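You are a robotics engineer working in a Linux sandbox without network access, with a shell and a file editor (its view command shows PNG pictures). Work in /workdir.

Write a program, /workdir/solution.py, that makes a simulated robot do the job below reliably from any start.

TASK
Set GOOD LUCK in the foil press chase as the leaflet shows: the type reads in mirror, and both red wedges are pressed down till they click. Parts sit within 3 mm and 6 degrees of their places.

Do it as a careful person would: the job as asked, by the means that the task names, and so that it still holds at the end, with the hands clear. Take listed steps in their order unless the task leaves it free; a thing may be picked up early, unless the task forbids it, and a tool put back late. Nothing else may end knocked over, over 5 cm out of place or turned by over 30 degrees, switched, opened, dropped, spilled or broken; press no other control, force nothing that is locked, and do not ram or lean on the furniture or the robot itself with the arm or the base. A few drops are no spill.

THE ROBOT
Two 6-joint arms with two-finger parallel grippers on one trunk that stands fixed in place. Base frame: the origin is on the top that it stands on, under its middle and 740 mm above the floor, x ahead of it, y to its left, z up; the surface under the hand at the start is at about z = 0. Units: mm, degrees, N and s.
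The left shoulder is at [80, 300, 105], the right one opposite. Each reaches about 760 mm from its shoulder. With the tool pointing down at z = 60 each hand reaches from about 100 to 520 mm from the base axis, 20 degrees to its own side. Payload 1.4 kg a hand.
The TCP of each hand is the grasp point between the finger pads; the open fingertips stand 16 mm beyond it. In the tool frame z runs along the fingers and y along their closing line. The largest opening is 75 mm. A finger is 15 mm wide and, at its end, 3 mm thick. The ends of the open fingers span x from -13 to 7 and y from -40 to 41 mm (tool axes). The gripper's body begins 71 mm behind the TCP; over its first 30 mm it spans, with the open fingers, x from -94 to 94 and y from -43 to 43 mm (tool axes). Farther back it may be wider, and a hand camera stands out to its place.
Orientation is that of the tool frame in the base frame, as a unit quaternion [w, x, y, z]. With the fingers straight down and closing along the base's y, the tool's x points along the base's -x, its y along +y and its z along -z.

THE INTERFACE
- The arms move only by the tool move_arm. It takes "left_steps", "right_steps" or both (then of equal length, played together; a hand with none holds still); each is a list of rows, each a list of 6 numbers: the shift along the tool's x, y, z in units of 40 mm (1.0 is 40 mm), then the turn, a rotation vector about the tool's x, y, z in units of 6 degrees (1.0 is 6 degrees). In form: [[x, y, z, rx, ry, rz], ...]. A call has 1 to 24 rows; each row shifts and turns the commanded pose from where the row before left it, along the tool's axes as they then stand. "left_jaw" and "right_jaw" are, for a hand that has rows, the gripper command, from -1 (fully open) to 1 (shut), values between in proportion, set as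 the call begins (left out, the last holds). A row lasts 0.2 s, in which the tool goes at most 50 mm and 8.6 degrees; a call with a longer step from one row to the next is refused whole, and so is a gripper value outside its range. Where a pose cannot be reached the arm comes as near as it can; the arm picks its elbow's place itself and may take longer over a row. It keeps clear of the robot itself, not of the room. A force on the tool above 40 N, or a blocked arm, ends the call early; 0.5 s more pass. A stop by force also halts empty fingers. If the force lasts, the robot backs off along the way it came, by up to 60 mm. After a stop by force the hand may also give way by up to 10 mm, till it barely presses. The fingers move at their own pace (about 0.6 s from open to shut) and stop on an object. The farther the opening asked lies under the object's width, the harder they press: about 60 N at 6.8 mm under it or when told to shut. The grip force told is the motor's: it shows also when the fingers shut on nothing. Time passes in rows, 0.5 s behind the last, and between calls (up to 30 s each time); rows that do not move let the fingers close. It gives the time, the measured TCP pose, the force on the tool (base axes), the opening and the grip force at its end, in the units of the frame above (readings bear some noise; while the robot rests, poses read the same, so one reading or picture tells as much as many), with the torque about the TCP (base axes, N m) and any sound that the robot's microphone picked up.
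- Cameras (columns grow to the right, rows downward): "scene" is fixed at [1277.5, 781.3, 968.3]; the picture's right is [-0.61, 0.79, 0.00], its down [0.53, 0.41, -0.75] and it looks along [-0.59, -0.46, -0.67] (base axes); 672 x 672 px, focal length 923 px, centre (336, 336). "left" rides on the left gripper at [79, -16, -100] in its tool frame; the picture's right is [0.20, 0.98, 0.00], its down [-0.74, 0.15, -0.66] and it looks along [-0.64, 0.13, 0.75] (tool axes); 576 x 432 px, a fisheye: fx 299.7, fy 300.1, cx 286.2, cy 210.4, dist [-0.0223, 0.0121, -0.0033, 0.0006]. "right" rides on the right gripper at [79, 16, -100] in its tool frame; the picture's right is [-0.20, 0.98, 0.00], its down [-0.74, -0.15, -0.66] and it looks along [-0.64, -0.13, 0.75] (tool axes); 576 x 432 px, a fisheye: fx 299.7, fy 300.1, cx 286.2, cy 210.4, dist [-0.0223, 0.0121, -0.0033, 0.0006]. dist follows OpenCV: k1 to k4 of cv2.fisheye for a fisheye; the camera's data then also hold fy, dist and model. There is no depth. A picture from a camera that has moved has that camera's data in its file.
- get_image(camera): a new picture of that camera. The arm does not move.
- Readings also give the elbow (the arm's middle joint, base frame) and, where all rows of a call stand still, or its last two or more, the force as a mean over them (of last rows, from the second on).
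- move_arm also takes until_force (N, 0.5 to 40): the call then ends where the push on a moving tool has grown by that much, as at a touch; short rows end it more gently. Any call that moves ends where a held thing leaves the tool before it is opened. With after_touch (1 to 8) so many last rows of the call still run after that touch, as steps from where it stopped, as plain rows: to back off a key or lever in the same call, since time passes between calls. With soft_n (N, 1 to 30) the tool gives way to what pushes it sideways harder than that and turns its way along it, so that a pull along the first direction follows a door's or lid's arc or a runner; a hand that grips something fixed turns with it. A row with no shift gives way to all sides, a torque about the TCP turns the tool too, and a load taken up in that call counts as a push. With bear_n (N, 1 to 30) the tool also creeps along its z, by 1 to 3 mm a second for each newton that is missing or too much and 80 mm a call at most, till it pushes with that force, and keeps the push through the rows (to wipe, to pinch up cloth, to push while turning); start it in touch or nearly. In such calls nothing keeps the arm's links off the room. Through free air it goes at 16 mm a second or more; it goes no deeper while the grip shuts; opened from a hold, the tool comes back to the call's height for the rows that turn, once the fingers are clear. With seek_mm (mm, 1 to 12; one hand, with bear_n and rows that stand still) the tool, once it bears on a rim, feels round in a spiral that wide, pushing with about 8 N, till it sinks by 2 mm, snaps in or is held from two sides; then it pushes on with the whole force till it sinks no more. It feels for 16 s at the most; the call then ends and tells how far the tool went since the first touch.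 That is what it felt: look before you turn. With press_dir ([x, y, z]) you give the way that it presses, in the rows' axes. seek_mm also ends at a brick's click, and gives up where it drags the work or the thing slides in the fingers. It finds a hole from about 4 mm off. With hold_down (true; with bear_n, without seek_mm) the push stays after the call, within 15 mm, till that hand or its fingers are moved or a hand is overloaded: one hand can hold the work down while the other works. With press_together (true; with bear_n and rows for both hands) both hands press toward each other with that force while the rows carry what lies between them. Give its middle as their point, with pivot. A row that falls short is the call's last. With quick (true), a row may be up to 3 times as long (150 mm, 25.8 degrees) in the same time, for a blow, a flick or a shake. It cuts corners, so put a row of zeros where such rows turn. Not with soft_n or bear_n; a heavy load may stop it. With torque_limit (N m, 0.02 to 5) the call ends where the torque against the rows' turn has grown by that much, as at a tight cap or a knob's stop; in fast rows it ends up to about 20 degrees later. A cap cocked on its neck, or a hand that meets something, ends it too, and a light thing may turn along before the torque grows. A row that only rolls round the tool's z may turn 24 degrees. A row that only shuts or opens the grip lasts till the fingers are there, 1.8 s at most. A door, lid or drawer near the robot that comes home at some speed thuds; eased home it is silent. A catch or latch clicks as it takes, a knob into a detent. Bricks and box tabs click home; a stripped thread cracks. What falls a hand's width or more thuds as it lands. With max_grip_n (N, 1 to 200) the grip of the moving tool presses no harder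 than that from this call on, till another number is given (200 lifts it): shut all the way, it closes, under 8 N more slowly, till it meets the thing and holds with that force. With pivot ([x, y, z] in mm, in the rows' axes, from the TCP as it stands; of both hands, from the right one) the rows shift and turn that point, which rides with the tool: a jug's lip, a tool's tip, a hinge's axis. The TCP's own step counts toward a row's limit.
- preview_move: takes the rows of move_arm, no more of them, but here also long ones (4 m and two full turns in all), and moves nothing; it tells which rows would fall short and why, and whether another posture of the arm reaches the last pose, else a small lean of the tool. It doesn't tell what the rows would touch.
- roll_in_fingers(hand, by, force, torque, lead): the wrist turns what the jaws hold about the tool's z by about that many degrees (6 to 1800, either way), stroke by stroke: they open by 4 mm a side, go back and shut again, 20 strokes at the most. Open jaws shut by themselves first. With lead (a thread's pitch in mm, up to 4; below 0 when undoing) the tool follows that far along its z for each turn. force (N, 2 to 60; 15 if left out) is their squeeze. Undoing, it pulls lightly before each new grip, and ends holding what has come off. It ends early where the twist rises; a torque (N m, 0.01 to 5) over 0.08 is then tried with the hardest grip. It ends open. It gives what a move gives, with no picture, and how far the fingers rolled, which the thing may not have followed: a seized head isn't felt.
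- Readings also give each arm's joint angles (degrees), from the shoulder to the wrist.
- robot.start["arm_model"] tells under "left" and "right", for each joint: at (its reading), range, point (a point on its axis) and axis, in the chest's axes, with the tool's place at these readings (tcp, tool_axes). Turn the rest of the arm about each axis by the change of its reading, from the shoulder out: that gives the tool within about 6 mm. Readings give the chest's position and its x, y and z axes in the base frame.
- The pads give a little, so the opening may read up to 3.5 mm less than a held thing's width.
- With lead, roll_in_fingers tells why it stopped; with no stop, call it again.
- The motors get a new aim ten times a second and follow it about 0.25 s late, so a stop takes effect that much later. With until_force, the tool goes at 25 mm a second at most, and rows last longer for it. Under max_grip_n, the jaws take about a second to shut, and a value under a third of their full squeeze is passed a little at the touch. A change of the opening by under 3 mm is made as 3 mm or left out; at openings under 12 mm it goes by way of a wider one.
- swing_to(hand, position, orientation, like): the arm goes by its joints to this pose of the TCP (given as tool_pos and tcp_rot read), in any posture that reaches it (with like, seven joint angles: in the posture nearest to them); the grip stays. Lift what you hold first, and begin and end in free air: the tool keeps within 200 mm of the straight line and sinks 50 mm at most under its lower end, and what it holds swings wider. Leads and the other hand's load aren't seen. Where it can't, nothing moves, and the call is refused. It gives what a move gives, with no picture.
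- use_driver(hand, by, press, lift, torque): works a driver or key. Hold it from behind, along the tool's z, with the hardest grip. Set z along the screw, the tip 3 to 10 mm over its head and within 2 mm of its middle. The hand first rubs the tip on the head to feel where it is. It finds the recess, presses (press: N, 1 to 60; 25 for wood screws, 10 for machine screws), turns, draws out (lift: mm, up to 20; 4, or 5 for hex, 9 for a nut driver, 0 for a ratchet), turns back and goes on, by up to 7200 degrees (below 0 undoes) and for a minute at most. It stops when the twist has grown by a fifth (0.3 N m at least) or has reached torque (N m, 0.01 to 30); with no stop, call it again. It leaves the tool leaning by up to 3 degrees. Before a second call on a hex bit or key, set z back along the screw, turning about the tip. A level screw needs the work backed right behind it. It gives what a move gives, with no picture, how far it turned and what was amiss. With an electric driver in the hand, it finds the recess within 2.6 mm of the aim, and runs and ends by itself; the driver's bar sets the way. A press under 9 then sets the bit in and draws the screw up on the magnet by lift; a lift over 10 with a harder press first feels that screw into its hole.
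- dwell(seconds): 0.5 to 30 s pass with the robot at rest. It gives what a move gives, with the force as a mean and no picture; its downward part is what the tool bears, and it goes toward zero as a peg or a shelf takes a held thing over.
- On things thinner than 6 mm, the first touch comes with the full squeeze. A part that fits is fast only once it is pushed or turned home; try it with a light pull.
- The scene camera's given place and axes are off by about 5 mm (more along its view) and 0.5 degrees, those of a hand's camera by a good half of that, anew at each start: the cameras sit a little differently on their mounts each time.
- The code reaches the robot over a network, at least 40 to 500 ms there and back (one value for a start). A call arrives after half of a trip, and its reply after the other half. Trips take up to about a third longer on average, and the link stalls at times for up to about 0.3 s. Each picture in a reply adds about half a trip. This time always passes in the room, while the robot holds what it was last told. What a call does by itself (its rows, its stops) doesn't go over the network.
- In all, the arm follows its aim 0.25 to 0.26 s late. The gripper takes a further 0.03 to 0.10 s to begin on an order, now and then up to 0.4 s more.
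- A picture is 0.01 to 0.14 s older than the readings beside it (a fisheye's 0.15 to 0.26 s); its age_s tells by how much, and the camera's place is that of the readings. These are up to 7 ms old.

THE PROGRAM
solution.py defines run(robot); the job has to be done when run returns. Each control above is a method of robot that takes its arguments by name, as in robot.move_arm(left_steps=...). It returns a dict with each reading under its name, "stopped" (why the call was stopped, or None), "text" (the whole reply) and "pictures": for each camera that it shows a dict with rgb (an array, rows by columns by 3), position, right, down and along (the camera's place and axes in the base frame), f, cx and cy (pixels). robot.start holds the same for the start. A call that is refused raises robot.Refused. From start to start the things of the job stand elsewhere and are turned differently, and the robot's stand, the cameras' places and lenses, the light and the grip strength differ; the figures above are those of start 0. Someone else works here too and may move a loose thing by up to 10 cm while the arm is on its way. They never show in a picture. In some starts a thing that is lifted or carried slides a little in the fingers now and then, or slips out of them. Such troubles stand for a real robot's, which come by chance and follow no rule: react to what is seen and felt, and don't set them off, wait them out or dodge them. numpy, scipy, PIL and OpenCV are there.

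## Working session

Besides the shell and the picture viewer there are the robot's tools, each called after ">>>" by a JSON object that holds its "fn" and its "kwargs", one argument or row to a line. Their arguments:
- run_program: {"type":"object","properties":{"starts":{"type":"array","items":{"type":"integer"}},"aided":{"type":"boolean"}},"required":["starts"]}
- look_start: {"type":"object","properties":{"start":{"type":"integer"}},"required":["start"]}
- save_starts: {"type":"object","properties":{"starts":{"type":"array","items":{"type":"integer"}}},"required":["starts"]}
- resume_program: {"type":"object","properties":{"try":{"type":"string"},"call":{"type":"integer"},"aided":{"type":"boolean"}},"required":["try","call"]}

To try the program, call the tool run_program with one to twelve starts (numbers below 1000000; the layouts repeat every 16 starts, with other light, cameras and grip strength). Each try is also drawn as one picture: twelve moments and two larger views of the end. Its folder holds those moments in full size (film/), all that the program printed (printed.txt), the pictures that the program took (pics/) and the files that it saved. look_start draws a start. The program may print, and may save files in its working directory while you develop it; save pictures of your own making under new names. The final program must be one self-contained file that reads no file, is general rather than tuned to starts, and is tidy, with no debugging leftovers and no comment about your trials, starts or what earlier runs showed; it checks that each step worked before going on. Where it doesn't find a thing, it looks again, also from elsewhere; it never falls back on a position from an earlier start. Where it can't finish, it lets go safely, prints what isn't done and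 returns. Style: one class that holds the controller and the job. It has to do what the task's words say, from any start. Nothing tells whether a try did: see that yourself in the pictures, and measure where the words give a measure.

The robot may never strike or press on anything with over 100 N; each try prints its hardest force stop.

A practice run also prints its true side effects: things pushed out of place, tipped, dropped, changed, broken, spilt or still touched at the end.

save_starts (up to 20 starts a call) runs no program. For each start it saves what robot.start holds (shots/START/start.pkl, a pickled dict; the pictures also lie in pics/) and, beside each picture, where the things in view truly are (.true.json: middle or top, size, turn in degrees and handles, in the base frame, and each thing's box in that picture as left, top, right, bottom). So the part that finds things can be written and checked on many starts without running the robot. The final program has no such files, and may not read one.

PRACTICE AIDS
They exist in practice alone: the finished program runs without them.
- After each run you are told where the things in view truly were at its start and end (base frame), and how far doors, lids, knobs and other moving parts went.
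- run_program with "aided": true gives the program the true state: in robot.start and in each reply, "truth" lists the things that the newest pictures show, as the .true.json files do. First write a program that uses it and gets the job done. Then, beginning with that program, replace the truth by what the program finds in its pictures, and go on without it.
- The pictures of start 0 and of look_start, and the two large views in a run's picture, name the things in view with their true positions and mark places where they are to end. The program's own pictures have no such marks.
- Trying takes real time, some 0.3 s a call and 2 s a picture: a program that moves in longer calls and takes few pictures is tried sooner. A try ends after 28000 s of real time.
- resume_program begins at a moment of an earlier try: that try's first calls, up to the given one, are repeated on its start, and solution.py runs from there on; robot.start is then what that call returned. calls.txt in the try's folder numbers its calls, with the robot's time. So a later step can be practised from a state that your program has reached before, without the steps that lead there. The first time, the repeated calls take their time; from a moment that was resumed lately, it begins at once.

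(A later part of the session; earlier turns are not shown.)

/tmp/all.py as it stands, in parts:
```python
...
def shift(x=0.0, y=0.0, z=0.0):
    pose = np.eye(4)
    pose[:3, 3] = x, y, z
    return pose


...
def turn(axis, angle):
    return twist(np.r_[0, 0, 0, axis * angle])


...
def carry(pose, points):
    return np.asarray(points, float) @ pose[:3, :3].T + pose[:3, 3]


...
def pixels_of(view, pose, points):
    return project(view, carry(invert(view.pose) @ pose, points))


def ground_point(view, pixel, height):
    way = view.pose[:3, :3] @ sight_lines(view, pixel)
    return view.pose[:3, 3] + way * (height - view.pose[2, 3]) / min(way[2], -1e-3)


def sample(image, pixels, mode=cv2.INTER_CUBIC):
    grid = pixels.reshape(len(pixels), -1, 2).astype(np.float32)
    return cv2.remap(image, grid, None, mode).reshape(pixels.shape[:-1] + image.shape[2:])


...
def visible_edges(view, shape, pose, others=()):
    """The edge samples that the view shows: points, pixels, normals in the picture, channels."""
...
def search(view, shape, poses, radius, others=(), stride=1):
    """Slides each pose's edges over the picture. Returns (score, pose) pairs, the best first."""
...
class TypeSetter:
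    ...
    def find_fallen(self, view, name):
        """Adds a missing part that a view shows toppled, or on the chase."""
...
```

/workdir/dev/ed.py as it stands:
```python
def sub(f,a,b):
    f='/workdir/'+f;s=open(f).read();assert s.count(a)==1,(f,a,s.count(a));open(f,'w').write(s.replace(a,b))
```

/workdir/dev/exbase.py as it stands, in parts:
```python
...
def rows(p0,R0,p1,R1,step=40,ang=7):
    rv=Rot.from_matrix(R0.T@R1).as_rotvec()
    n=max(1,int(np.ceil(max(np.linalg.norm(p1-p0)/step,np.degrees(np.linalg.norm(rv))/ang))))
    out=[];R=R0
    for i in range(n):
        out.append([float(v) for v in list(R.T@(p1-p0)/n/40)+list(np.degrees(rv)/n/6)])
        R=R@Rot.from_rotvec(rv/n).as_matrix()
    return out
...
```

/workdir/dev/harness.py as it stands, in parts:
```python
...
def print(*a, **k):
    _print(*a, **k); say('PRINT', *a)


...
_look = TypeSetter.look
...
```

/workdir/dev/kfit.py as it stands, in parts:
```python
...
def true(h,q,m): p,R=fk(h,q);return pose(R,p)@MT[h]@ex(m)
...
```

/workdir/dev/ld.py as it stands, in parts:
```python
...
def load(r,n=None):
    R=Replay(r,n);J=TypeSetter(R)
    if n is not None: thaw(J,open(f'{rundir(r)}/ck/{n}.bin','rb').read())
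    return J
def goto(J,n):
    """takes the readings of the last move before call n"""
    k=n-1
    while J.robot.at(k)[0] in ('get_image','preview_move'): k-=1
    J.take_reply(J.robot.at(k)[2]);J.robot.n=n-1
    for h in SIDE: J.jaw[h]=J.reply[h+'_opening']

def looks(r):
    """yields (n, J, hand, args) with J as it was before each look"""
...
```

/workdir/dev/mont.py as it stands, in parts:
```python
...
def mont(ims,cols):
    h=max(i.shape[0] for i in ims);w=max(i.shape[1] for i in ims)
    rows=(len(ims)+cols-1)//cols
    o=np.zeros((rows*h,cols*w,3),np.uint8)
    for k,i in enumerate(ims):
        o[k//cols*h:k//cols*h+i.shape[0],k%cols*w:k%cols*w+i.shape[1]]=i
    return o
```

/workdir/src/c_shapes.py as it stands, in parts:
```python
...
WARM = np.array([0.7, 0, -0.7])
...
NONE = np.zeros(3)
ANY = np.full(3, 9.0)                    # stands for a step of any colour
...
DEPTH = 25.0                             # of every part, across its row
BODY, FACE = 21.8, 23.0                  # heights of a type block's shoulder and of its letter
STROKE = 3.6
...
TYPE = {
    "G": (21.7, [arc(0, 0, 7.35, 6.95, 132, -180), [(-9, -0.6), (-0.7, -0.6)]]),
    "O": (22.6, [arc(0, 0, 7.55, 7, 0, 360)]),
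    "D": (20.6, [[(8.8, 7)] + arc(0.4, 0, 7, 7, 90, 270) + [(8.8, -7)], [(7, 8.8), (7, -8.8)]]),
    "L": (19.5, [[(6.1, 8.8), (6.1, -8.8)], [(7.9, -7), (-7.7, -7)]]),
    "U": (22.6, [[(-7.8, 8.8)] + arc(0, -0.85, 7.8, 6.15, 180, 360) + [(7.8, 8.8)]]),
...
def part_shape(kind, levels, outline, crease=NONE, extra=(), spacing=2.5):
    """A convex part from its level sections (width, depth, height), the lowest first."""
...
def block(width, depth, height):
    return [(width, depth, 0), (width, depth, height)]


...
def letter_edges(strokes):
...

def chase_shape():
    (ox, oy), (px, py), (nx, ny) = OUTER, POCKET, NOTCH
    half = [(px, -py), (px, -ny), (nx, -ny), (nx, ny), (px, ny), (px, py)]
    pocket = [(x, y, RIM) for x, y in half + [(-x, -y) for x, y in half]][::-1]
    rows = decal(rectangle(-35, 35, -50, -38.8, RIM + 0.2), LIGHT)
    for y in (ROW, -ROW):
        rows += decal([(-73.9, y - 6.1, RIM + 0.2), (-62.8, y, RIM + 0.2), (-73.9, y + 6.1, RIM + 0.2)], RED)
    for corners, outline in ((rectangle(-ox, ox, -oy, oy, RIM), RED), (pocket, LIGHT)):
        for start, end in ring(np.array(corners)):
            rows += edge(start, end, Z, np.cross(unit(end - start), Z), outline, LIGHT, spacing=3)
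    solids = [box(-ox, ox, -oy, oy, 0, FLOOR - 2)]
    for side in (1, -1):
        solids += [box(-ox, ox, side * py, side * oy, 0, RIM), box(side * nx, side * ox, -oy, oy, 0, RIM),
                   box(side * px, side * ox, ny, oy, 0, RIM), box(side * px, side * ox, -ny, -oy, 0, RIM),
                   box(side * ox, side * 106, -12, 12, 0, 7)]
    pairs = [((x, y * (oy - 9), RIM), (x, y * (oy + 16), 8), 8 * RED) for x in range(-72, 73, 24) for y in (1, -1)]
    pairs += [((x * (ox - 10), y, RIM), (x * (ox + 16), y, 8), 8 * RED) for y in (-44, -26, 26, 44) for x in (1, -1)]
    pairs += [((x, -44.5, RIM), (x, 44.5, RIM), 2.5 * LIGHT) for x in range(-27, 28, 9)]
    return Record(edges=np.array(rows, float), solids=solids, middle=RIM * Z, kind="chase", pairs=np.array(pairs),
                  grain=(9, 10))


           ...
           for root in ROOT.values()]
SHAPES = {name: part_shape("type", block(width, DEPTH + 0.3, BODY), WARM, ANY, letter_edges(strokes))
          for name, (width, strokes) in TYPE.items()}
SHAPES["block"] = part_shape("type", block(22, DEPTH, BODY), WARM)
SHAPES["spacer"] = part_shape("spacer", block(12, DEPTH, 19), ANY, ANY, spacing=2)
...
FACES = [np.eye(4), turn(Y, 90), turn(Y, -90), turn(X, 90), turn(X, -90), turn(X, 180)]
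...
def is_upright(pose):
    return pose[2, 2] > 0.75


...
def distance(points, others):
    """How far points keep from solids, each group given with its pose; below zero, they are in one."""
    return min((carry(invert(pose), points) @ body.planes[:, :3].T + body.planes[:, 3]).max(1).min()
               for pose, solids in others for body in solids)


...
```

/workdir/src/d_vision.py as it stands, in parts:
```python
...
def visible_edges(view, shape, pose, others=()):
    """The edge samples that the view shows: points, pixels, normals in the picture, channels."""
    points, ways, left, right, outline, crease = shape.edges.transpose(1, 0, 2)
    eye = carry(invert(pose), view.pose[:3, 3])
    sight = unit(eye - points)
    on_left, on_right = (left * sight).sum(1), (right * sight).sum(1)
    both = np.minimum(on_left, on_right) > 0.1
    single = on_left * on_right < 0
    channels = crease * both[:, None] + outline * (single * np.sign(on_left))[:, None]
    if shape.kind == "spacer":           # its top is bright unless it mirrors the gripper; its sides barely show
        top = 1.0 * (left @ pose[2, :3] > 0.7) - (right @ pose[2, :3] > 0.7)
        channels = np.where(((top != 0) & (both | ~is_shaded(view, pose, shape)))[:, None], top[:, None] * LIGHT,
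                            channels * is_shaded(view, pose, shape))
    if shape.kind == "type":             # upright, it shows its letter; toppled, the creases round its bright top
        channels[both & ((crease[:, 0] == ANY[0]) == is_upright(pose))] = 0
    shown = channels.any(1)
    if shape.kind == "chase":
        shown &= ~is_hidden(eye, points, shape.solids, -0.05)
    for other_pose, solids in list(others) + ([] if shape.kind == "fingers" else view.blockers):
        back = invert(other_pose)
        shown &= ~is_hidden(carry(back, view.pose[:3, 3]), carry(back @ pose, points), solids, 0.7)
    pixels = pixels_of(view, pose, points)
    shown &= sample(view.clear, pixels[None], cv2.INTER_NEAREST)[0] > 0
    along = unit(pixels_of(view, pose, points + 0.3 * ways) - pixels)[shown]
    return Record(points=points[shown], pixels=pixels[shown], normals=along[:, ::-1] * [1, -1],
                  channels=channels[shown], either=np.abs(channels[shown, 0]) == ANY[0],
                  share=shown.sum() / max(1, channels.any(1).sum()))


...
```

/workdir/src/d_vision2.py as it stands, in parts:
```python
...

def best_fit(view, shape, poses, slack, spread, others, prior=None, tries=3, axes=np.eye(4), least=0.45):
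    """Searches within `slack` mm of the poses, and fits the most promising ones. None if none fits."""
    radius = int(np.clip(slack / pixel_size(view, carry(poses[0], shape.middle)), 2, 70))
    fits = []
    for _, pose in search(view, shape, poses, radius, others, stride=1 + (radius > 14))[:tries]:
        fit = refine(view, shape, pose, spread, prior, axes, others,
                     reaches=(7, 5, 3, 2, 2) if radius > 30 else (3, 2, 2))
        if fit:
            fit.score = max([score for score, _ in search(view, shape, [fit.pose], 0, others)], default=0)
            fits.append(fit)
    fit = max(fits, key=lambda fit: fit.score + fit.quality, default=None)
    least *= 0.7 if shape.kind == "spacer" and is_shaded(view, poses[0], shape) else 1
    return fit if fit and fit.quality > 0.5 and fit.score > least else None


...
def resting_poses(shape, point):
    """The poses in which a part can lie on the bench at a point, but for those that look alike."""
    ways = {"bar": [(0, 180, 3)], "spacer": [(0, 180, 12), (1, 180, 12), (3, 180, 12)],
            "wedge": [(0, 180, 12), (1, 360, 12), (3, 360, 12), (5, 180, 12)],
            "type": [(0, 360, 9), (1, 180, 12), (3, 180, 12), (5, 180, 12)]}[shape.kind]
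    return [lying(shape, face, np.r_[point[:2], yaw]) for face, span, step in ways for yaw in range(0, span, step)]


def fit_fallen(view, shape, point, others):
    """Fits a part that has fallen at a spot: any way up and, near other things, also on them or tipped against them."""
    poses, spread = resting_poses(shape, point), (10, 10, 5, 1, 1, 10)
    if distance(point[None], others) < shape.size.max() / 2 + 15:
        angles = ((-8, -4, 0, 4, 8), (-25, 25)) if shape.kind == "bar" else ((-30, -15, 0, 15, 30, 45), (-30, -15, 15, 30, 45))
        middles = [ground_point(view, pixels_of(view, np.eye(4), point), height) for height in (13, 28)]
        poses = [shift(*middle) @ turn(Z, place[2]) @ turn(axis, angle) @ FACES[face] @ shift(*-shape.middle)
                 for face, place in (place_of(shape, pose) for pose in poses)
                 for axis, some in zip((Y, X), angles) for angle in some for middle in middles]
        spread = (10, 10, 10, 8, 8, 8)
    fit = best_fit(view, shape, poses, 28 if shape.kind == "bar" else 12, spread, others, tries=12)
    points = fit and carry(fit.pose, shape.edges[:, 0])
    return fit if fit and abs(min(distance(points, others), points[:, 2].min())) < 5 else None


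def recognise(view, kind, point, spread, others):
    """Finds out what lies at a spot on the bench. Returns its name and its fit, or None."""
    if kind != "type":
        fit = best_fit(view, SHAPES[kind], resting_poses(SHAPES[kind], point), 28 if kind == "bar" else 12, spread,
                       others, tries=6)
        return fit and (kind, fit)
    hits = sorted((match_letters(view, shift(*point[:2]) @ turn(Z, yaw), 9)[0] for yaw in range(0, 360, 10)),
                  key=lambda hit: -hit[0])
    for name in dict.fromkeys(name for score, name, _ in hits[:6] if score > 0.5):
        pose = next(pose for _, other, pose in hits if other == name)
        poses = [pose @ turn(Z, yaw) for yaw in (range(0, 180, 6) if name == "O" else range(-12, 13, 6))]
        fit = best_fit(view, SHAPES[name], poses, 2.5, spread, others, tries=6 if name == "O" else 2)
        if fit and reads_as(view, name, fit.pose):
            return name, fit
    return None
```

View /workdir/dev/m0.png

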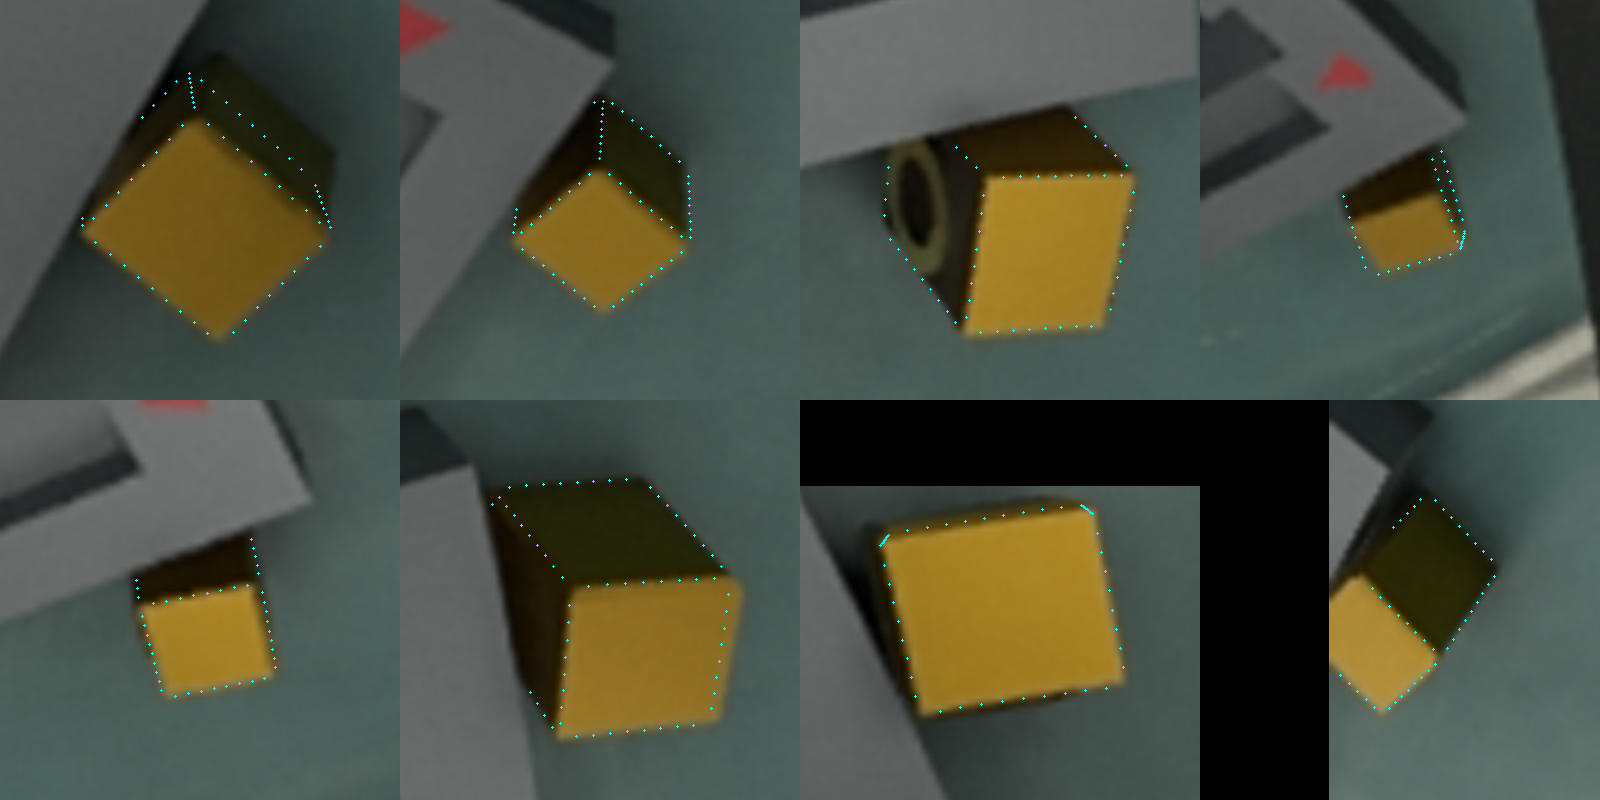

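```bash
cd /workdir && cat dev/ed.py && cat > /tmp/e1.py <<'EOF'
exec(open('/workdir/dev/ed.py').read())
sub('src/c_shapes.py','''SHAPES = {name: part_shape("type", block(width, DEPTH + 0.3, BODY), WARM, ANY, letter_edges(strokes))
          for name, (width, strokes) in TYPE.items()}
''','''SHAPES = {name: type_shape(*TYPE[name]) for name in TYPE}
''')
sub('src/c_shapes.py','''def chase_shape():''','''def type_shape(width, strokes):
    """A type block: its outline, its letter, and the creases inside its bevels."""
    creases = part_shape("type", [(width - 0.9, DEPTH - 0.6, z) for z in (0.45, BODY - 0.6)], NONE, ANY).edges
    return part_shape("type", block(width, DEPTH + 0.3, BODY), WARM, extra=np.r_[letter_edges(strokes), creases])


def chase_shape():''')
sub('src/d_vision2.py','''def best_fit(view, shape, poses, slack, spread, others, prior=None, tries=3, axes=np.eye(4), least=0.45):''',
'''def best_fit(view, shape, poses, slack, spread, others, prior=None, tries=3, axes=np.eye(4), least=0.45, test=bool):''')
sub('src/d_vision2.py','''        if fit:
            fit.score''','''        if fit and test(fit):
            fit.score''')
s=open('src/d_vision2.py').read()
a=s.index('def fit_fallen');b=s.index('def recognise')
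s=s[:a]+'''def fit_fallen(view, shape, point, others):
    """Fits a part that has fallen at a spot: any way up and, near other things, also on them or tipped against them."""
    def rests(fit):
        points = carry(fit.pose, shape.edges[:, 0])
        return abs(min(distance(points, others), points[:, 2].min())) < 3.5

    poses, slack = resting_poses(shape, point), 28 if shape.kind == "bar" else 12
    flat = best_fit(view, shape, poses, slack, (10, 10, 1, 0.5, 0.5, 10), others, tries=8, test=rests)
    if distance(point[None], others) > shape.size.max() / 2 + 15:
        return flat
    angles = ((-8, -4, 0, 4, 8), (-25, 25)) if shape.kind == "bar" else ((-30, -15, 0, 15, 30, 45), (-30, -15, 15, 30, 45))
    middles = [ground_point(view, pixels_of(view, np.eye(4), point), height) for height in (13, 28)]
    poses = [shift(*middle) @ turn(Z, place[2]) @ turn(axis, angle) @ FACES[face] @ shift(*-shape.middle)
             for face, place in (place_of(shape, pose) for pose in poses)
             for axis, some in zip((Y, X), angles) for angle in some for middle in middles]
    fit = best_fit(view, shape, poses, slack, (8, 8, 6, 8, 8, 8), others, tries=16, test=rests)
    return fit if fit and (not flat or fit.score + fit.quality > flat.score + flat.quality + 0.15) else flat


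'''+s[b:]
open('src/d_vision2.py','w').write(s)
EOF
python /tmp/e1.py && cat > dev/t_fall.py <<'EOF'
# t_fall.py RUN NAME n... : runs find_fallen on those looks and draws the fits
ims=[];_bf=best_fit;ALL=[]
def best_fit(view, shape, poses, slack, spread, others, prior=None, tries=3, axes=np.eye(4), least=0.45,test=bool):
    if test is not bool:
        global refine
        _r=refine;got=[]
        def refine(*a,**k):
            f=_r(*a,**k);got.append(f);return f
        f=_bf(view,shape,poses,slack,spread,others,prior,tries,axes,least,test);refine=_r
        got=list(filter(None,got))
        for g in got: g.score=max([s for s,_ in search(view,shape,[g.pose],0,others)],default=0)
        got.sort(key=lambda f:-f.score-f.quality)
        for g in got[:int(os.environ.get('K',2))]:
            pts=carry(g.pose,shape.edges[:,0])
            print('      ',tries,carry(g.pose,shape.middle).round(1),g.pose[2,:3].round(2),'s %.2f q %.2f n %d d %.1f z %.1f'%(g.score,g.quality,g.count,distance(pts,others),pts[:,2].min()),test(g))
        if got: ALL.append((view,shape,(f or got[0]).pose,others))
        return f
    return _bf(view,shape,poses,slack,spread,others,prior,tries,axes,least)
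for n,J,hand,a in looks(sys.argv[1]):
    if n not in map(int,sys.argv[3:]): continue
    goto(J,n);print(n);view=_look(J,hand,*a);J.find_fallen(view,sys.argv[2])
for view,shape,pose,others in ALL:
    z=3 if shape.kind!='bar' else 1.5
    im=cv2.resize(view.image.astype(np.uint8)[...,::-1],None,fx=z,fy=z,interpolation=cv2.INTER_CUBIC)
    for p in visible_edges(view,shape,pose,others).pixels: cv2.circle(im,tuple(np.round((p+.5)*z).astype(int)),1,(255,255,0),-1)
    c=(pixels_of(view,pose,shape.middle)*z).astype(int);r=120 if shape.kind!='bar' else 200
    ims.append(cv2.copyMakeBorder(im,r,r,r,r,0)[c[1]:c[1]+2*r,c[0]:c[0]+2*r])
cv2.imwrite('/workdir/dev/m0.png',mont(ims,6 if shape.kind!='bar' else 4))
EOF
N=80 dev/py dev/t_fall.py 033 O 207 209 211 213 215 225 262 278 | grep -v find_fallen
```

```text
def sub(f,a,b):
    f='/workdir/'+f;s=open(f).read();assert s.count(a)==1,(f,a,s.count(a));open(f,'w').write(s.replace(a,b))
207
       8 [345.3 -51.   11.9] [-0.  1.  0.] s 0.57 q 0.59 n 39 d 0.2 z -0.8 True
       8 [345.3 -50.4  12.6] [0.   1.   0.01] s 0.60 q 0.55 n 36 d 0.4 z -0.2 True
       16 [354.4 -49.8   3.4] [-0.93  0.01 -0.38] s 0.61 q 0.82 n 37 d -0.6 z -11.3 False
       16 [346.5 -49.1  11.3] [ 0.   -0.3  -0.95] s 0.59 q 0.73 n 43 d 0.0 z -2.9 True
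    fallen? [348. -49.] (array([346.5, -49.1,  11.3]), 'up', array([ 0.  , -0.3 , -0.95]), 'face', 5, 0.59, np.float64(0.73)) 6.7s
209
       8 [346.8 -48.5  11.4] [-1.  0. -0.] s 0.65 q 0.65 n 39 d 1.1 z 0.0 True
       8 [347.5 -48.2  10.7] [ 0. -0. -1.] s 0.64 q 0.65 n 40 d 1.6 z -1.4 True
       16 [347.8 -48.5   9.6] [0.06 1.   0.06] s 0.69 q 0.84 n 53 d 2.5 z -4.3 False
       16 [348.  -48.2   9.3] [0.08 0.99 0.06] s 0.69 q 0.83 n 55 d 2.7 z -4.7 False
    fallen? [350. -46.] (array([347.1, -49.4,  10.6]), 'up', array([0.03, 1.  , 0.06]), 'face', 3, 0.68, np.float64(0.8)) 9.2s
211
       8 [345.1 -49.6  12.1] [ 0.  1. -0.] s 0.72 q 0.60 n 32 d 1.5 z -0.6 True
       8 [345.2 -49.5  11.9] [ 0.  1. -0.] s 0.70 q 0.58 n 31 d 2.2 z -0.8 True
       16 [343.4 -45.8   8.1] [ 0.05  1.   -0.  ] s 0.71 q 0.83 n 45 d 4.7 z -5.2 False
       16 [343.2 -45.6   7.5] [ 0.04  1.   -0.  ] s 0.71 q 0.81 n 44 d 5.0 z -5.6 False
    fallen? [342. -42.] (array([345.1, -49.6,  12.1]), 'up', array([ 0.,  1., -0.]), 'face', 3, 0.72, np.float64(0.6)) 6.3s
213
       8 [347.8 -45.4  10.4] [ 0. -0. -1.] s 0.70 q 0.80 n 43 d 4.0 z -1.7 True
       8 [345.6 -50.1  12.4] [0. 1. 0.] s 0.68 q 0.80 n 41 d 0.6 z -0.2 True
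       16 [348.5 -43.3   9.1] [ 0.05  0.09 -0.99] s 0.68 q 0.74 n 31 d 6.3 z -3.9 False
       16 [349.1 -43.7  12.4] [-0.04  0.71  0.7 ] s 0.65 q 0.76 n 26 d 2.4 z -4.6 False
    fallen? [352. -38.] (array([347.8, -45.4,  10.4]), 'up', array([ 0., -0., -1.]), 'face', 5, 0.7, np.float64(0.8)) 5.7s
215
       8 [345.9 -50.3  12.6] [0. 1. 0.] s 0.73 q 0.85 n 35 d 0.5 z -0.1 True
       8 [346.6 -48.3  10.9] [-1.  0. -0.] s 0.74 q 0.76 n 31 d 1.3 z -0.4 True
       16 [346.8 -47.9  10.3] [-1.    0.07 -0.03] s 0.74 q 0.98 n 40 d 1.1 z -2.2 True
       16 [347.2 -47.    9.6] [-0.06 -0.07 -1.  ] s 0.74 q 0.93 n 40 d 1.8 z -3.2 True
    fallen? [350. -40.] (array([345.9, -50.3,  12.6]), 'up', array([0., 1., 0.]), 'face', 3, 0.73, np.float64(0.85)) 8.6s
225
       8 [344.  -50.5  13.3] [0. 1. 0.] s 0.62 q 0.63 n 38 d 0.6 z 0.6 True
       8 [347.2 -48.3  11.6] [ 0. -0. -1.] s 0.60 q 0.58 n 36 d 1.5 z -0.5 True
       16 [350.5 -48.3   6.8] [-0.05  1.    0.03] s 0.69 q 0.77 n 48 d 3.1 z -6.6 False
       16 [347.9 -49.5   9.9] [0.01 1.   0.06] s 0.71 q 0.72 n 44 d 1.9 z -3.5 False
    fallen? [352. -47.] (array([347.7, -49.7,  10.1]), 'up', array([-0.  ,  1.  ,  0.06]), 'face', 3, 0.7, np.float64(0.72)) 6.8s
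262
       8 [344.3 -49.   10.7] [ 0. -0. -1.] s 0.69 q 0.67 n 22 d 1.9 z -1.5 True
       8 [345.2 -50.   12.3] [ 0.  1. -0.] s 0.69 q 0.54 n 21 d 1.4 z -0.4 True
       16 [349.4 -46.7  -3.3] [-0.99 -0.16 -0.01] s 0.81 q 1.00 n 50 d 2.3 z -16.5 False
       16 [349.6 -46.4  -4. ] [-0.03  0.17 -0.99] s 0.80 q 0.98 n 49 d 2.3 z -17.4 False
    fallen? [347. -48.] (array([341.5, -48.7,  14.1]), 'up', array([ 0.09, -0.47, -0.88]), 'face', 5, 0.73, np.float64(0.85)) 6.5s
278
       8 [346.8 -49.6  11.2] [-1.  0.  0.] s 0.70 q 0.88 n 37 d 2.4 z -0.1 True
       8 [344.5 -51.1  11.6] [-1.  0.  0.] s 0.70 q 0.84 n 32 d -0.7 z 0.3 True
       16 [351.3 -49.9   6.7] [0.02 1.   0.07] s 0.72 q 1.00 n 43 d 1.9 z -6.9 False
       16 [351.1 -49.9   6.9] [0.02 1.   0.08] s 0.71 q 1.00 n 42 d 1.9 z -6.7 False
    fallen? [345. -47.] (array([346.8, -49.6,  11.2]), 'up', array([-1.,  0.,  0.]), 'face', 1, 0.7, np.float64(0.88)) 8.2s
```

```bash
cd /workdir && cat > /tmp/m.py <<'EOF'
ims=[]
for n,J,hand,a in looks('033'):
    if n not in (207,209,211,225,262,278,393,413,417,420): continue
    goto(J,n);view=_look(J,hand,*a)
    c=np.array([346,-50.]) if n<300 else np.array([205.7,-77.7]) if n<400 else np.array([253.3,-52.9])
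    g=np.stack(np.meshgrid(np.arange(-25,25,.125)+c[0],np.arange(-25,25,.125)+c[1],25.0),-1)[:,:,0]
    im=sample(view.image,pixels_of(view,np.eye(4),g))
    w=im@np.float32([1,0,-1]);top=np.percentile(w,92)
    m=(w>top/2).astype(np.uint8);k,l,st,_=cv2.connectedComponentsWithStats(m);i=1+st[1:,4].argmax()
    r=cv2.minAreaRect(np.argwhere(l==i)[:,::-1].astype(np.float32))
    print(n,np.array(r[0])*.125-25+c,np.array(r[1])*.125,round(r[2]),'area',np.sqrt(st[i,4])*.125)
    ims.append(np.clip(255*(im[...,::-1].clip(0)/255)**.6,0,255).astype(np.uint8))
cv2.imwrite('/workdir/dev/m0.png',mont(ims,5))
EOF
dev/py /tmp/m.py | grep -v look; ls runs/033_start75 runs/031_start75; python - <<'EOF'
import json,glob
t=json.load(open(glob.glob('/workdir/shots/0/*scene*.true.json')[0] if glob.glob('/workdir/shots/0/*scene*.true.json') else glob.glob('/workdir/shots/0/*/*scene*.true.json')[0]))
print(json.dumps(t)[:1500])
EOF
```

```text
207 [345.17 -50.47] [23.36 22.03] 78 area 22.320464264884816
209 [344.84 -50.43] [23.76 22.4 ] 78 area 22.569337606584735
211 [345.62 -50.25] [23.65 20.8 ] 78 area 21.941328013591157
225 [344.67 -50.35] [23.4  22.73] 78 area 22.75068680281982
262 [345.56 -50.46] [23.19 21.07] 78 area 21.908189108185095
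278 [342.17 -49.83] [23.5  24.25] 78 area 22.03477365438547
393 [205.49 -78.5 ] [22.46 23.22] 76 area 22.449248317037256
413 [253.92 -53.18] [23.44 22.16] 75 area 22.431492928470007
417 [252.96 -53.36] [24.55 21.17] 75 area 22.108397725751182
420 [252.69 -52.74] [23.2  20.69] 75 area 21.61885750912846
runs/031_start75:
calls.txt
ck
dbg
film
film.png
log.pkl
looks.pkl
pics
printed.txt
solution.py
trace.txt

runs/033_start75:
calls.txt
ck
dbg
film
film.png
log.pkl
looks.pkl
pics
printed.txt
solution.py
trace.txt
{"time_s": 0.0, "things": [{"name": "line spacing bar", "centre": [796.0, 248.0, 5.0], "size": [129.0, 18.0, 10.0], "yaw": -29.0, "tilt": 0, "foot_top_z": [0.0, 10.0], "box": [186, 509, 287, 557]}, {"name": "end spacer", "centre": [299.0, 209.0, 10.0], "size": [12.0, 25.0, 19.0], "yaw": 18.0, "tilt": 0, "foot_top_z": [0.0, 19.0]}, {"name": "letter g type block", "centre": [501.0, 42.0, 12.0], "size": [22.0, 25.0, 23.0], "yaw": -46.0, "tilt": 0, "foot_top_z": [0.0, 23.0], "box": [257, 330, 273, 351]}, {"name": "letter o type block", "centre": [703.0, 166.0, 12.0], "size": [23.0, 25.0, 23.0], "yaw": -119.0, "tilt": 0, "foot_top_z": [0.0, 23.0], "box": [226, 442, 250, 469]}, {"name": "letter o type block", "centre": [338.0, -5.0, 12.0], "size": [23.0, 25.0, 23.0], "yaw": -145.0, "tilt": 0, "foot_top_z": [0.0, 23.0], "box": [299, 269, 315, 287]}, {"name": "letter d type block", "centre": [445.0, 78.0, 12.0], "size": [21.0, 25.0, 23.0], "yaw": 150.0, "tilt": 0, "foot_top_z": [0.0, 23.0], "box": [297, 319, 315, 342]}, {"name": "end spacer", "centre": [220.0, 56.0, 10.0], "size": [12.0, 25.0, 19.0], "yaw": 100.0, "tilt": 0, "foot_top_z": [0.0, 19.0], "box": [371, 249, 378, 263]}, {"name": "letter l type block", "centre": [490.0, 345.0, 12.0], "size": [20.0, 25.0, 23.0], "yaw":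 -11.0, "tilt": 0, "foot_top_z": [0.0, 23.0], "box": [421, 409, 445, 435]}, {"name": "letter c type block", "centre": [551.0, 95.0, 12.0], "size": [22.0, 25.0, 23.0], "yaw": -80.0, "tilt": 0, "foot_top_z": [0.0
```

View /workdir/dev/m0.png

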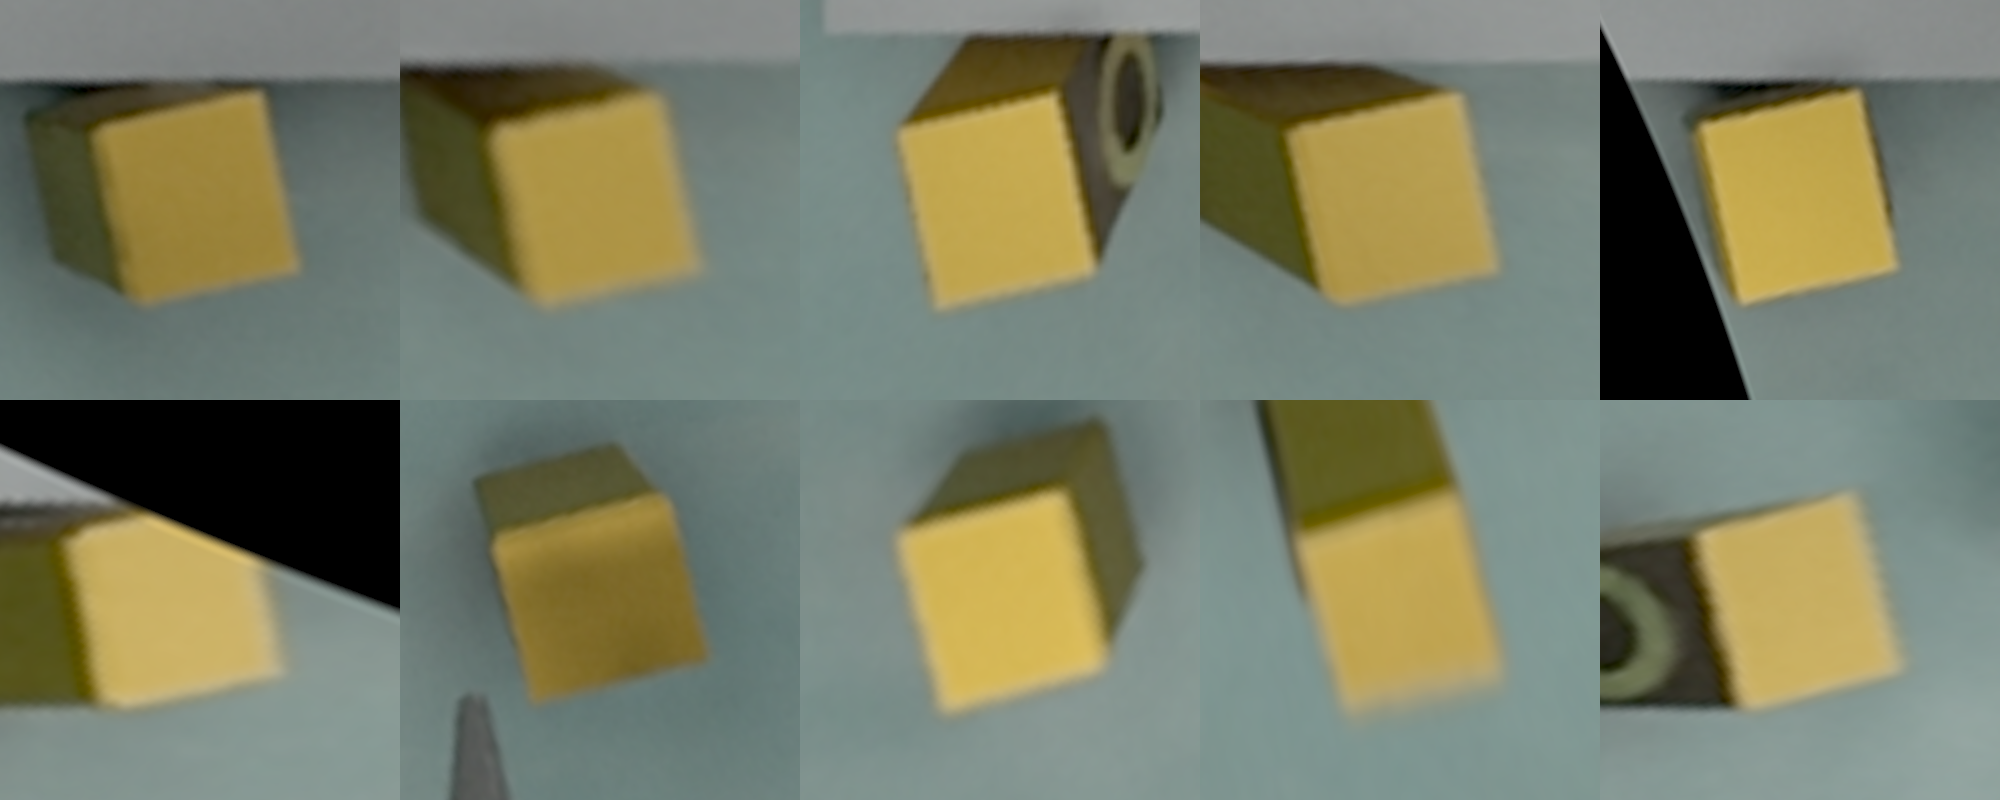

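```bash
cd /workdir && cat > /tmp/e1.py <<'EOF'
exec(open('/workdir/dev/ed.py').read())
s=open('src/c_shapes.py').read()
a=s.index('def type_shape');b=s.index('def chase_shape')
s=s[:a]+'''def type_shape(width, strokes):
    """A type block. Toppled, it shows the bright brass that lies under its dark shoulder."""
    shape = part_shape("type", block(width, DEPTH + 0.3, BODY), WARM, extra=letter_edges(strokes))
    shape.toppled = part_shape("type", block(width, DEPTH, BRASS), WARM, ANY, letter_edges(strokes)).edges
    return shape


'''+s[b:]
open('src/c_shapes.py','w').write(s)
sub('src/c_shapes.py','''BODY, FACE = 21.8, 23.0                  # heights of a type block's shoulder and of its letter''',
'''BRASS, BODY, FACE = 20.6, 21.8, 23.0     # heights of a type block's brass, of its shoulder and of its letter''')
sub('src/d_vision.py','''    if shape.kind == "type":             # upright, it shows its letter; toppled, the creases round its bright top
        channels[both & ((crease[:, 0] == ANY[0]) == is_upright(pose))] = 0
''','')
sub('src/d_vision.py','''    points, ways, left, right, outline, crease = shape.edges.transpose(1, 0, 2)
''','''    rows = shape.toppled if shape.kind == "type" and not is_upright(pose) else shape.edges
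    points, ways, left, right, outline, crease = rows.transpose(1, 0, 2)
''')
EOF
python /tmp/e1.py; N=80 dev/py dev/t_fall.py 033 O 207 209 211 213 215 225 262 278 | grep -v find_fallen
```

```text
207
       8 [346.1 -50.6  12.9] [-0.  1. -0.] s 0.61 q 0.65 n 45 d 1.0 z 0.2 True
       8 [345.8 -50.5  12.7] [-0.  1.  0.] s 0.61 q 0.55 n 36 d 0.2 z 0.0 True
       16 [352.3 -49.9   6.7] [-0.93  0.03 -0.36] s 0.71 q 0.78 n 35 d -0.7 z -8.0 False
       16 [345.7 -50.8  13.5] [-0.02  1.   -0.02] s 0.60 q 0.69 n 46 d 0.4 z 0.5 True
    fallen? [348. -49.] (array([346.1, -50.6,  12.9]), 'up', array([-0.,  1., -0.]), 'face', 3, 0.61, np.float64(0.65)) 4.5s
209
       8 [346.2 -50.4  12.6] [0. 1. 0.] s 0.66 q 0.75 n 44 d 0.5 z -0.1 True
       8 [347.9 -50.1  11.3] [-1.  0.  0.] s 0.62 q 0.69 n 40 d 1.1 z -0.0 True
       16 [343.8 -52.1  16.4] [-0.02  1.    0.06] s 0.67 q 0.85 n 51 d -1.4 z 3.0 True
       16 [344.4 -51.6  15.5] [-0.    1.    0.06] s 0.66 q 0.85 n 51 d -0.8 z 2.2 True
    fallen? [350. -46.] (array([346.2, -50.4,  12.6]), 'up', array([0., 1., 0.]), 'face', 3, 0.66, np.float64(0.75)) 6.9s
211
       8 [345.5 -49.3  11.7] [ 0.  1. -0.] s 0.68 q 0.93 n 88 d 1.8 z -1.0 True
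       8 [343.6 -48.3  11.4] [-1.  0.  0.] s 0.64 q 0.60 n 31 d 1.5 z -0.0 True
       16 [345.1 -48.3  10.8] [ 0.03  1.   -0.01] s 0.68 q 0.89 n 85 d 2.5 z -2.2 True
       16 [340.1 -40.2   3. ] [-0.02  0.   -1.  ] s 0.66 q 0.77 n 43 d 9.6 z -9.3 False
    fallen? [342. -42.] (array([345.5, -49.3,  11.7]), 'up', array([ 0.,  1., -0.]), 'face', 3, 0.68, np.float64(0.93)) 5.0s
213
       8 [345.9 -50.7  13. ] [ 0.  1. -0.] s 0.66 q 0.88 n 44 d 0.2 z 0.3 True
       8 [347.5 -46.   10.7] [-0. -0. -1.] s 0.70 q 0.75 n 30 d 2.9 z -1.4 True
       16 [348.9 -45.6  13.2] [-0.66  0.75  0.06] s 0.65 q 0.78 n 25 d 0.5 z -4.3 False
       16 [348.4 -43.5  10.1] [-0.99 -0.08  0.13] s 0.68 q 0.73 n 30 d 5.9 z -3.3 True
    fallen? [352. -38.] (array([345.9, -50.7,  13. ]), 'up', array([ 0.,  1., -0.]), 'face', 3, 0.66, np.float64(0.88)) 5.7s
215
       8 [346.5 -50.6  12.8] [0. 1. 0.] s 0.74 q 0.92 n 36 d 0.7 z 0.2 True
       8 [346.4 -47.4  11.2] [-1.  0. -0.] s 0.73 q 0.80 n 33 d 2.6 z -0.2 True
       16 [347.9 -44.7   9.6] [-0.05  0.98  0.19] s 0.72 q 0.91 n 40 d 4.9 z -5.3 False
       16 [350.1 -38.4   4.4] [-0.05  0.95  0.31] s 0.72 q 0.88 n 42 d 10.4 z -11.4 False
    fallen? [350. -40.] (array([346.5, -50.6,  12.8]), 'up', array([0., 1., 0.]), 'face', 3, 0.74, np.float64(0.92)) 7.9s
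225
       8 [346.4 -50.5  12.6] [ 0.  1. -0.] s 0.68 q 0.82 n 49 d 1.0 z -0.1 True
       8 [346.2 -50.5  12.6] [-0.  1.  0.] s 0.67 q 0.68 n 40 d 0.5 z -0.1 True
       16 [343.9 -51.7  15.2] [-0.02  1.    0.07] s 0.71 q 0.80 n 47 d -0.9 z 1.7 True
       16 [346.8 -50.2  12.1] [ 0.01  1.   -0.02] s 0.67 q 0.83 n 50 d 1.2 z -0.9 True
    fallen? [352. -47.] (array([346.4, -50.5,  12.6]), 'up', array([ 0.,  1., -0.]), 'face', 3, 0.68, np.float64(0.82)) 5.3s
262
       8 [344.5 -49.1  10.7] [ 0. -0. -1.] s 0.67 q 0.67 n 22 d 1.9 z -1.5 True
       8 [346.9 -50.1  11.4] [0.   1.   0.01] s 0.77 q 0.56 n 27 d 1.2 z -1.4 True
       16 [347.2 -49.6  12.4] [0.09 1.   0.05] s 0.79 q 1.00 n 48 d 1.3 z -1.5 True
       16 [347.2 -49.6  12.3] [0.08 1.   0.05] s 0.79 q 1.00 n 48 d 1.4 z -1.7 True
    fallen? [347. -48.] (array([347.2, -49.6,  12.4]), 'up', array([0.09, 1.  , 0.05]), 'face', 3, 0.79, np.float64(1.0)) 5.0s
278
       8 [344.6 -51.   11.5] [-1.  0. -0.] s 0.69 q 0.84 n 31 d -0.5 z 0.2 True
       8 [346.5 -48.3  11.3] [-1.  0. -0.] s 0.68 q 0.81 n 34 d 4.0 z -0.0 True
       16 [346.5 -49.9  10.9] [0.01 1.   0.09] s 0.71 q 0.95 n 39 d 1.7 z -2.8 True
       16 [346.6 -49.9  10.9] [0.01 1.   0.09] s 0.70 q 0.95 n 39 d 1.7 z -2.8 True
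    fallen? [345. -47.] (array([344.6, -51. ,  11.5]), 'up', array([-1.,  0., -0.]), 'face', 1, 0.69, np.float64(0.84)) 6.6s
```

```bash
cd /workdir && grep -n -A62 '^\[300\] < survey' runs/033_start75/trace.txt | cut -c1-170 | grep -v find_fallen | tail -n 62;  grep -A30 '^\[361\].*recover' runs/033_start75/trace.txt | cut -c1-170 | tail -n 16
```

```text
91:[300] < survey  cpu 50.0
92-[300] 547s > recover
93-[300] 547s > survey fn [ 400.7  -118.77   16.  ] 300 30 O
94-  [302] look right [ 427.9 -202.1   89.3]h-120 C L K U O* D spacer* G* bar* spacer* wedge   0.8s
96-    fallen? [344. -32.] None 0.4s
97-  [304] look right [ 281.6 -297.2   91.4]h-134 - - K L E   0.2s
99-  [306] look right [329.4 -34.7  90.5]h-90 - L wedge C   0.4s
101-    fallen? [348. -43.] None 6.1s
102-  [308] look right [ 584.1 -155.3  140.3]h-115 - - wedge D T wedge   0.4s
104-  [310] look right [ 441.4 -299.6   87.1]h-135 C - K U L O* bar*   0.6s
106-    fallen? [343. -31.] None 0.4s
107-  [313] look right [ 251.1 -408.4   89.6]h-120 - -    0.1s
109-  [316] look right [160.1  66.2  91.7]h-15 - - C   0.1s
111-  [321] look left [271.2 356.2 131. ]h-165 - -   GONE ['block'] 0.2s
113-  [323] look left [427.1 398.3  91. ]h150 - -    0.2s
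115-  [326] look right [ 669.  -302.   140.6]h126 - -    0.1s
117-  [328] look right [589.1   4.4 140.3]h155 - - wedge D T wedge   0.2s
119-  [331] look right [ 173.  -107.6  128.8]h150 C L L E C NEW [('block', 0, 350, -47)] GONE ['block'] 0.5s
121-    fallen? [350. -47.] (array([348.4, -50. ,  10.6]), 'up', array([0.01, 1.  , 0.09]), 'face', 3, 0.74, np.float64(0.9)) 6.7s
122-[331] < survey <O> cpu 21.2
123-[331] 607s > inspect <O>
124-[331] 607s > survey fn [346.22 -49.99  12.65] 25 1
125-    read_side None
126-  [334] look right [440.2  81.5 140. ]h135 C L wedge O   0.3s
127-    read_side None
128-[334] < survey False cpu 0.5
129-[334] 618s > survey fn [346.02 -50.14  12.65] 25 1
130-    read_side None
131-  [336] look right [ 428.3 -200.5   88.1]h-120 C L K U O* D spacer* G* bar* spacer* wedge O   0.6s
132-    read_side None
133-[336] < survey False cpu 0.8
134-[336] 624s > survey fn [346.11 -50.19  12.65] 25 1
135-    read_side None
136-  [339] look right [211.3 -40.3  89.7]h-165 C L L E C O   0.7s
137-    read_side None
138-[339] < survey False cpu 0.8
139-[339] 628s > survey fn [346.1  -50.04  12.65] 25 1
140-    read_side None
141-  [342] look right [526.3 -27.3 142.1]h-60 - L wedge O   0.2s
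142-    read_side (array([344.8, -51.2,  12.4]), 'letter towards', array([ 0.97, -0.22,  0.04]), 0.66, np.float64(0.85))
143-[342] < survey <O> cpu 0.5
144-[342] 634s > plan <O> [-9.9 22.   6. ]h0 0
145-[342] < plan <right lean -27 seats False n 3 skew 0 goal [202. -86.]> cpu 2.9
146-[343] 634s > grip <O> <right lean -27 seats False n 3 skew 0 goal [202. -86.]>
147-  [346] look right [345.6 -53.5  59.4]h-103 C - O* wedge spacer* G* C spacer* wedge O NEW [('T', 0, 622, -94)] GONE ['T'] 0.9s
148-  [348] look right [347.  -49.8  26.6]h-103 C - O   0.1s
149-  [350] look right [346.5 -49.8  22.8]h-104 C - O   0.1s
150-[351] < grip True cpu 1.4
151-[352] 648s > set_down <O> [202.2 -85.5  11.3]h75
152-    held O True [-0.8  0.1  1.5 -0.1  4.5 -0. ] 
153-  [355] look right [205.1 -74.1  60. ]h-15 - - E O^   0.3s
    read_side None
[371] < survey False cpu 0.6
[371] 671s > survey fn [205.7  -77.74  12.65] 25 1
    read_side None
  [374] look right [329.9 -31.7  91.4]h-45 - L E O   0.4s
    read_side None
[374] < survey False cpu 0.6
[374] 677s > survey fn [205.81 -77.75  12.65] 25 1
    read_side None
  [377] look right [ 273.3 -241.9   91.6]h-120 C - K U L E bar* O   0.4s
    read_side None
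[377] < survey False cpu 0.6
[377] 681s > survey fn [205.67 -77.71  12.65] 25 1
    read_side None
    read_side None
[379] < survey False cpu 0.8
```

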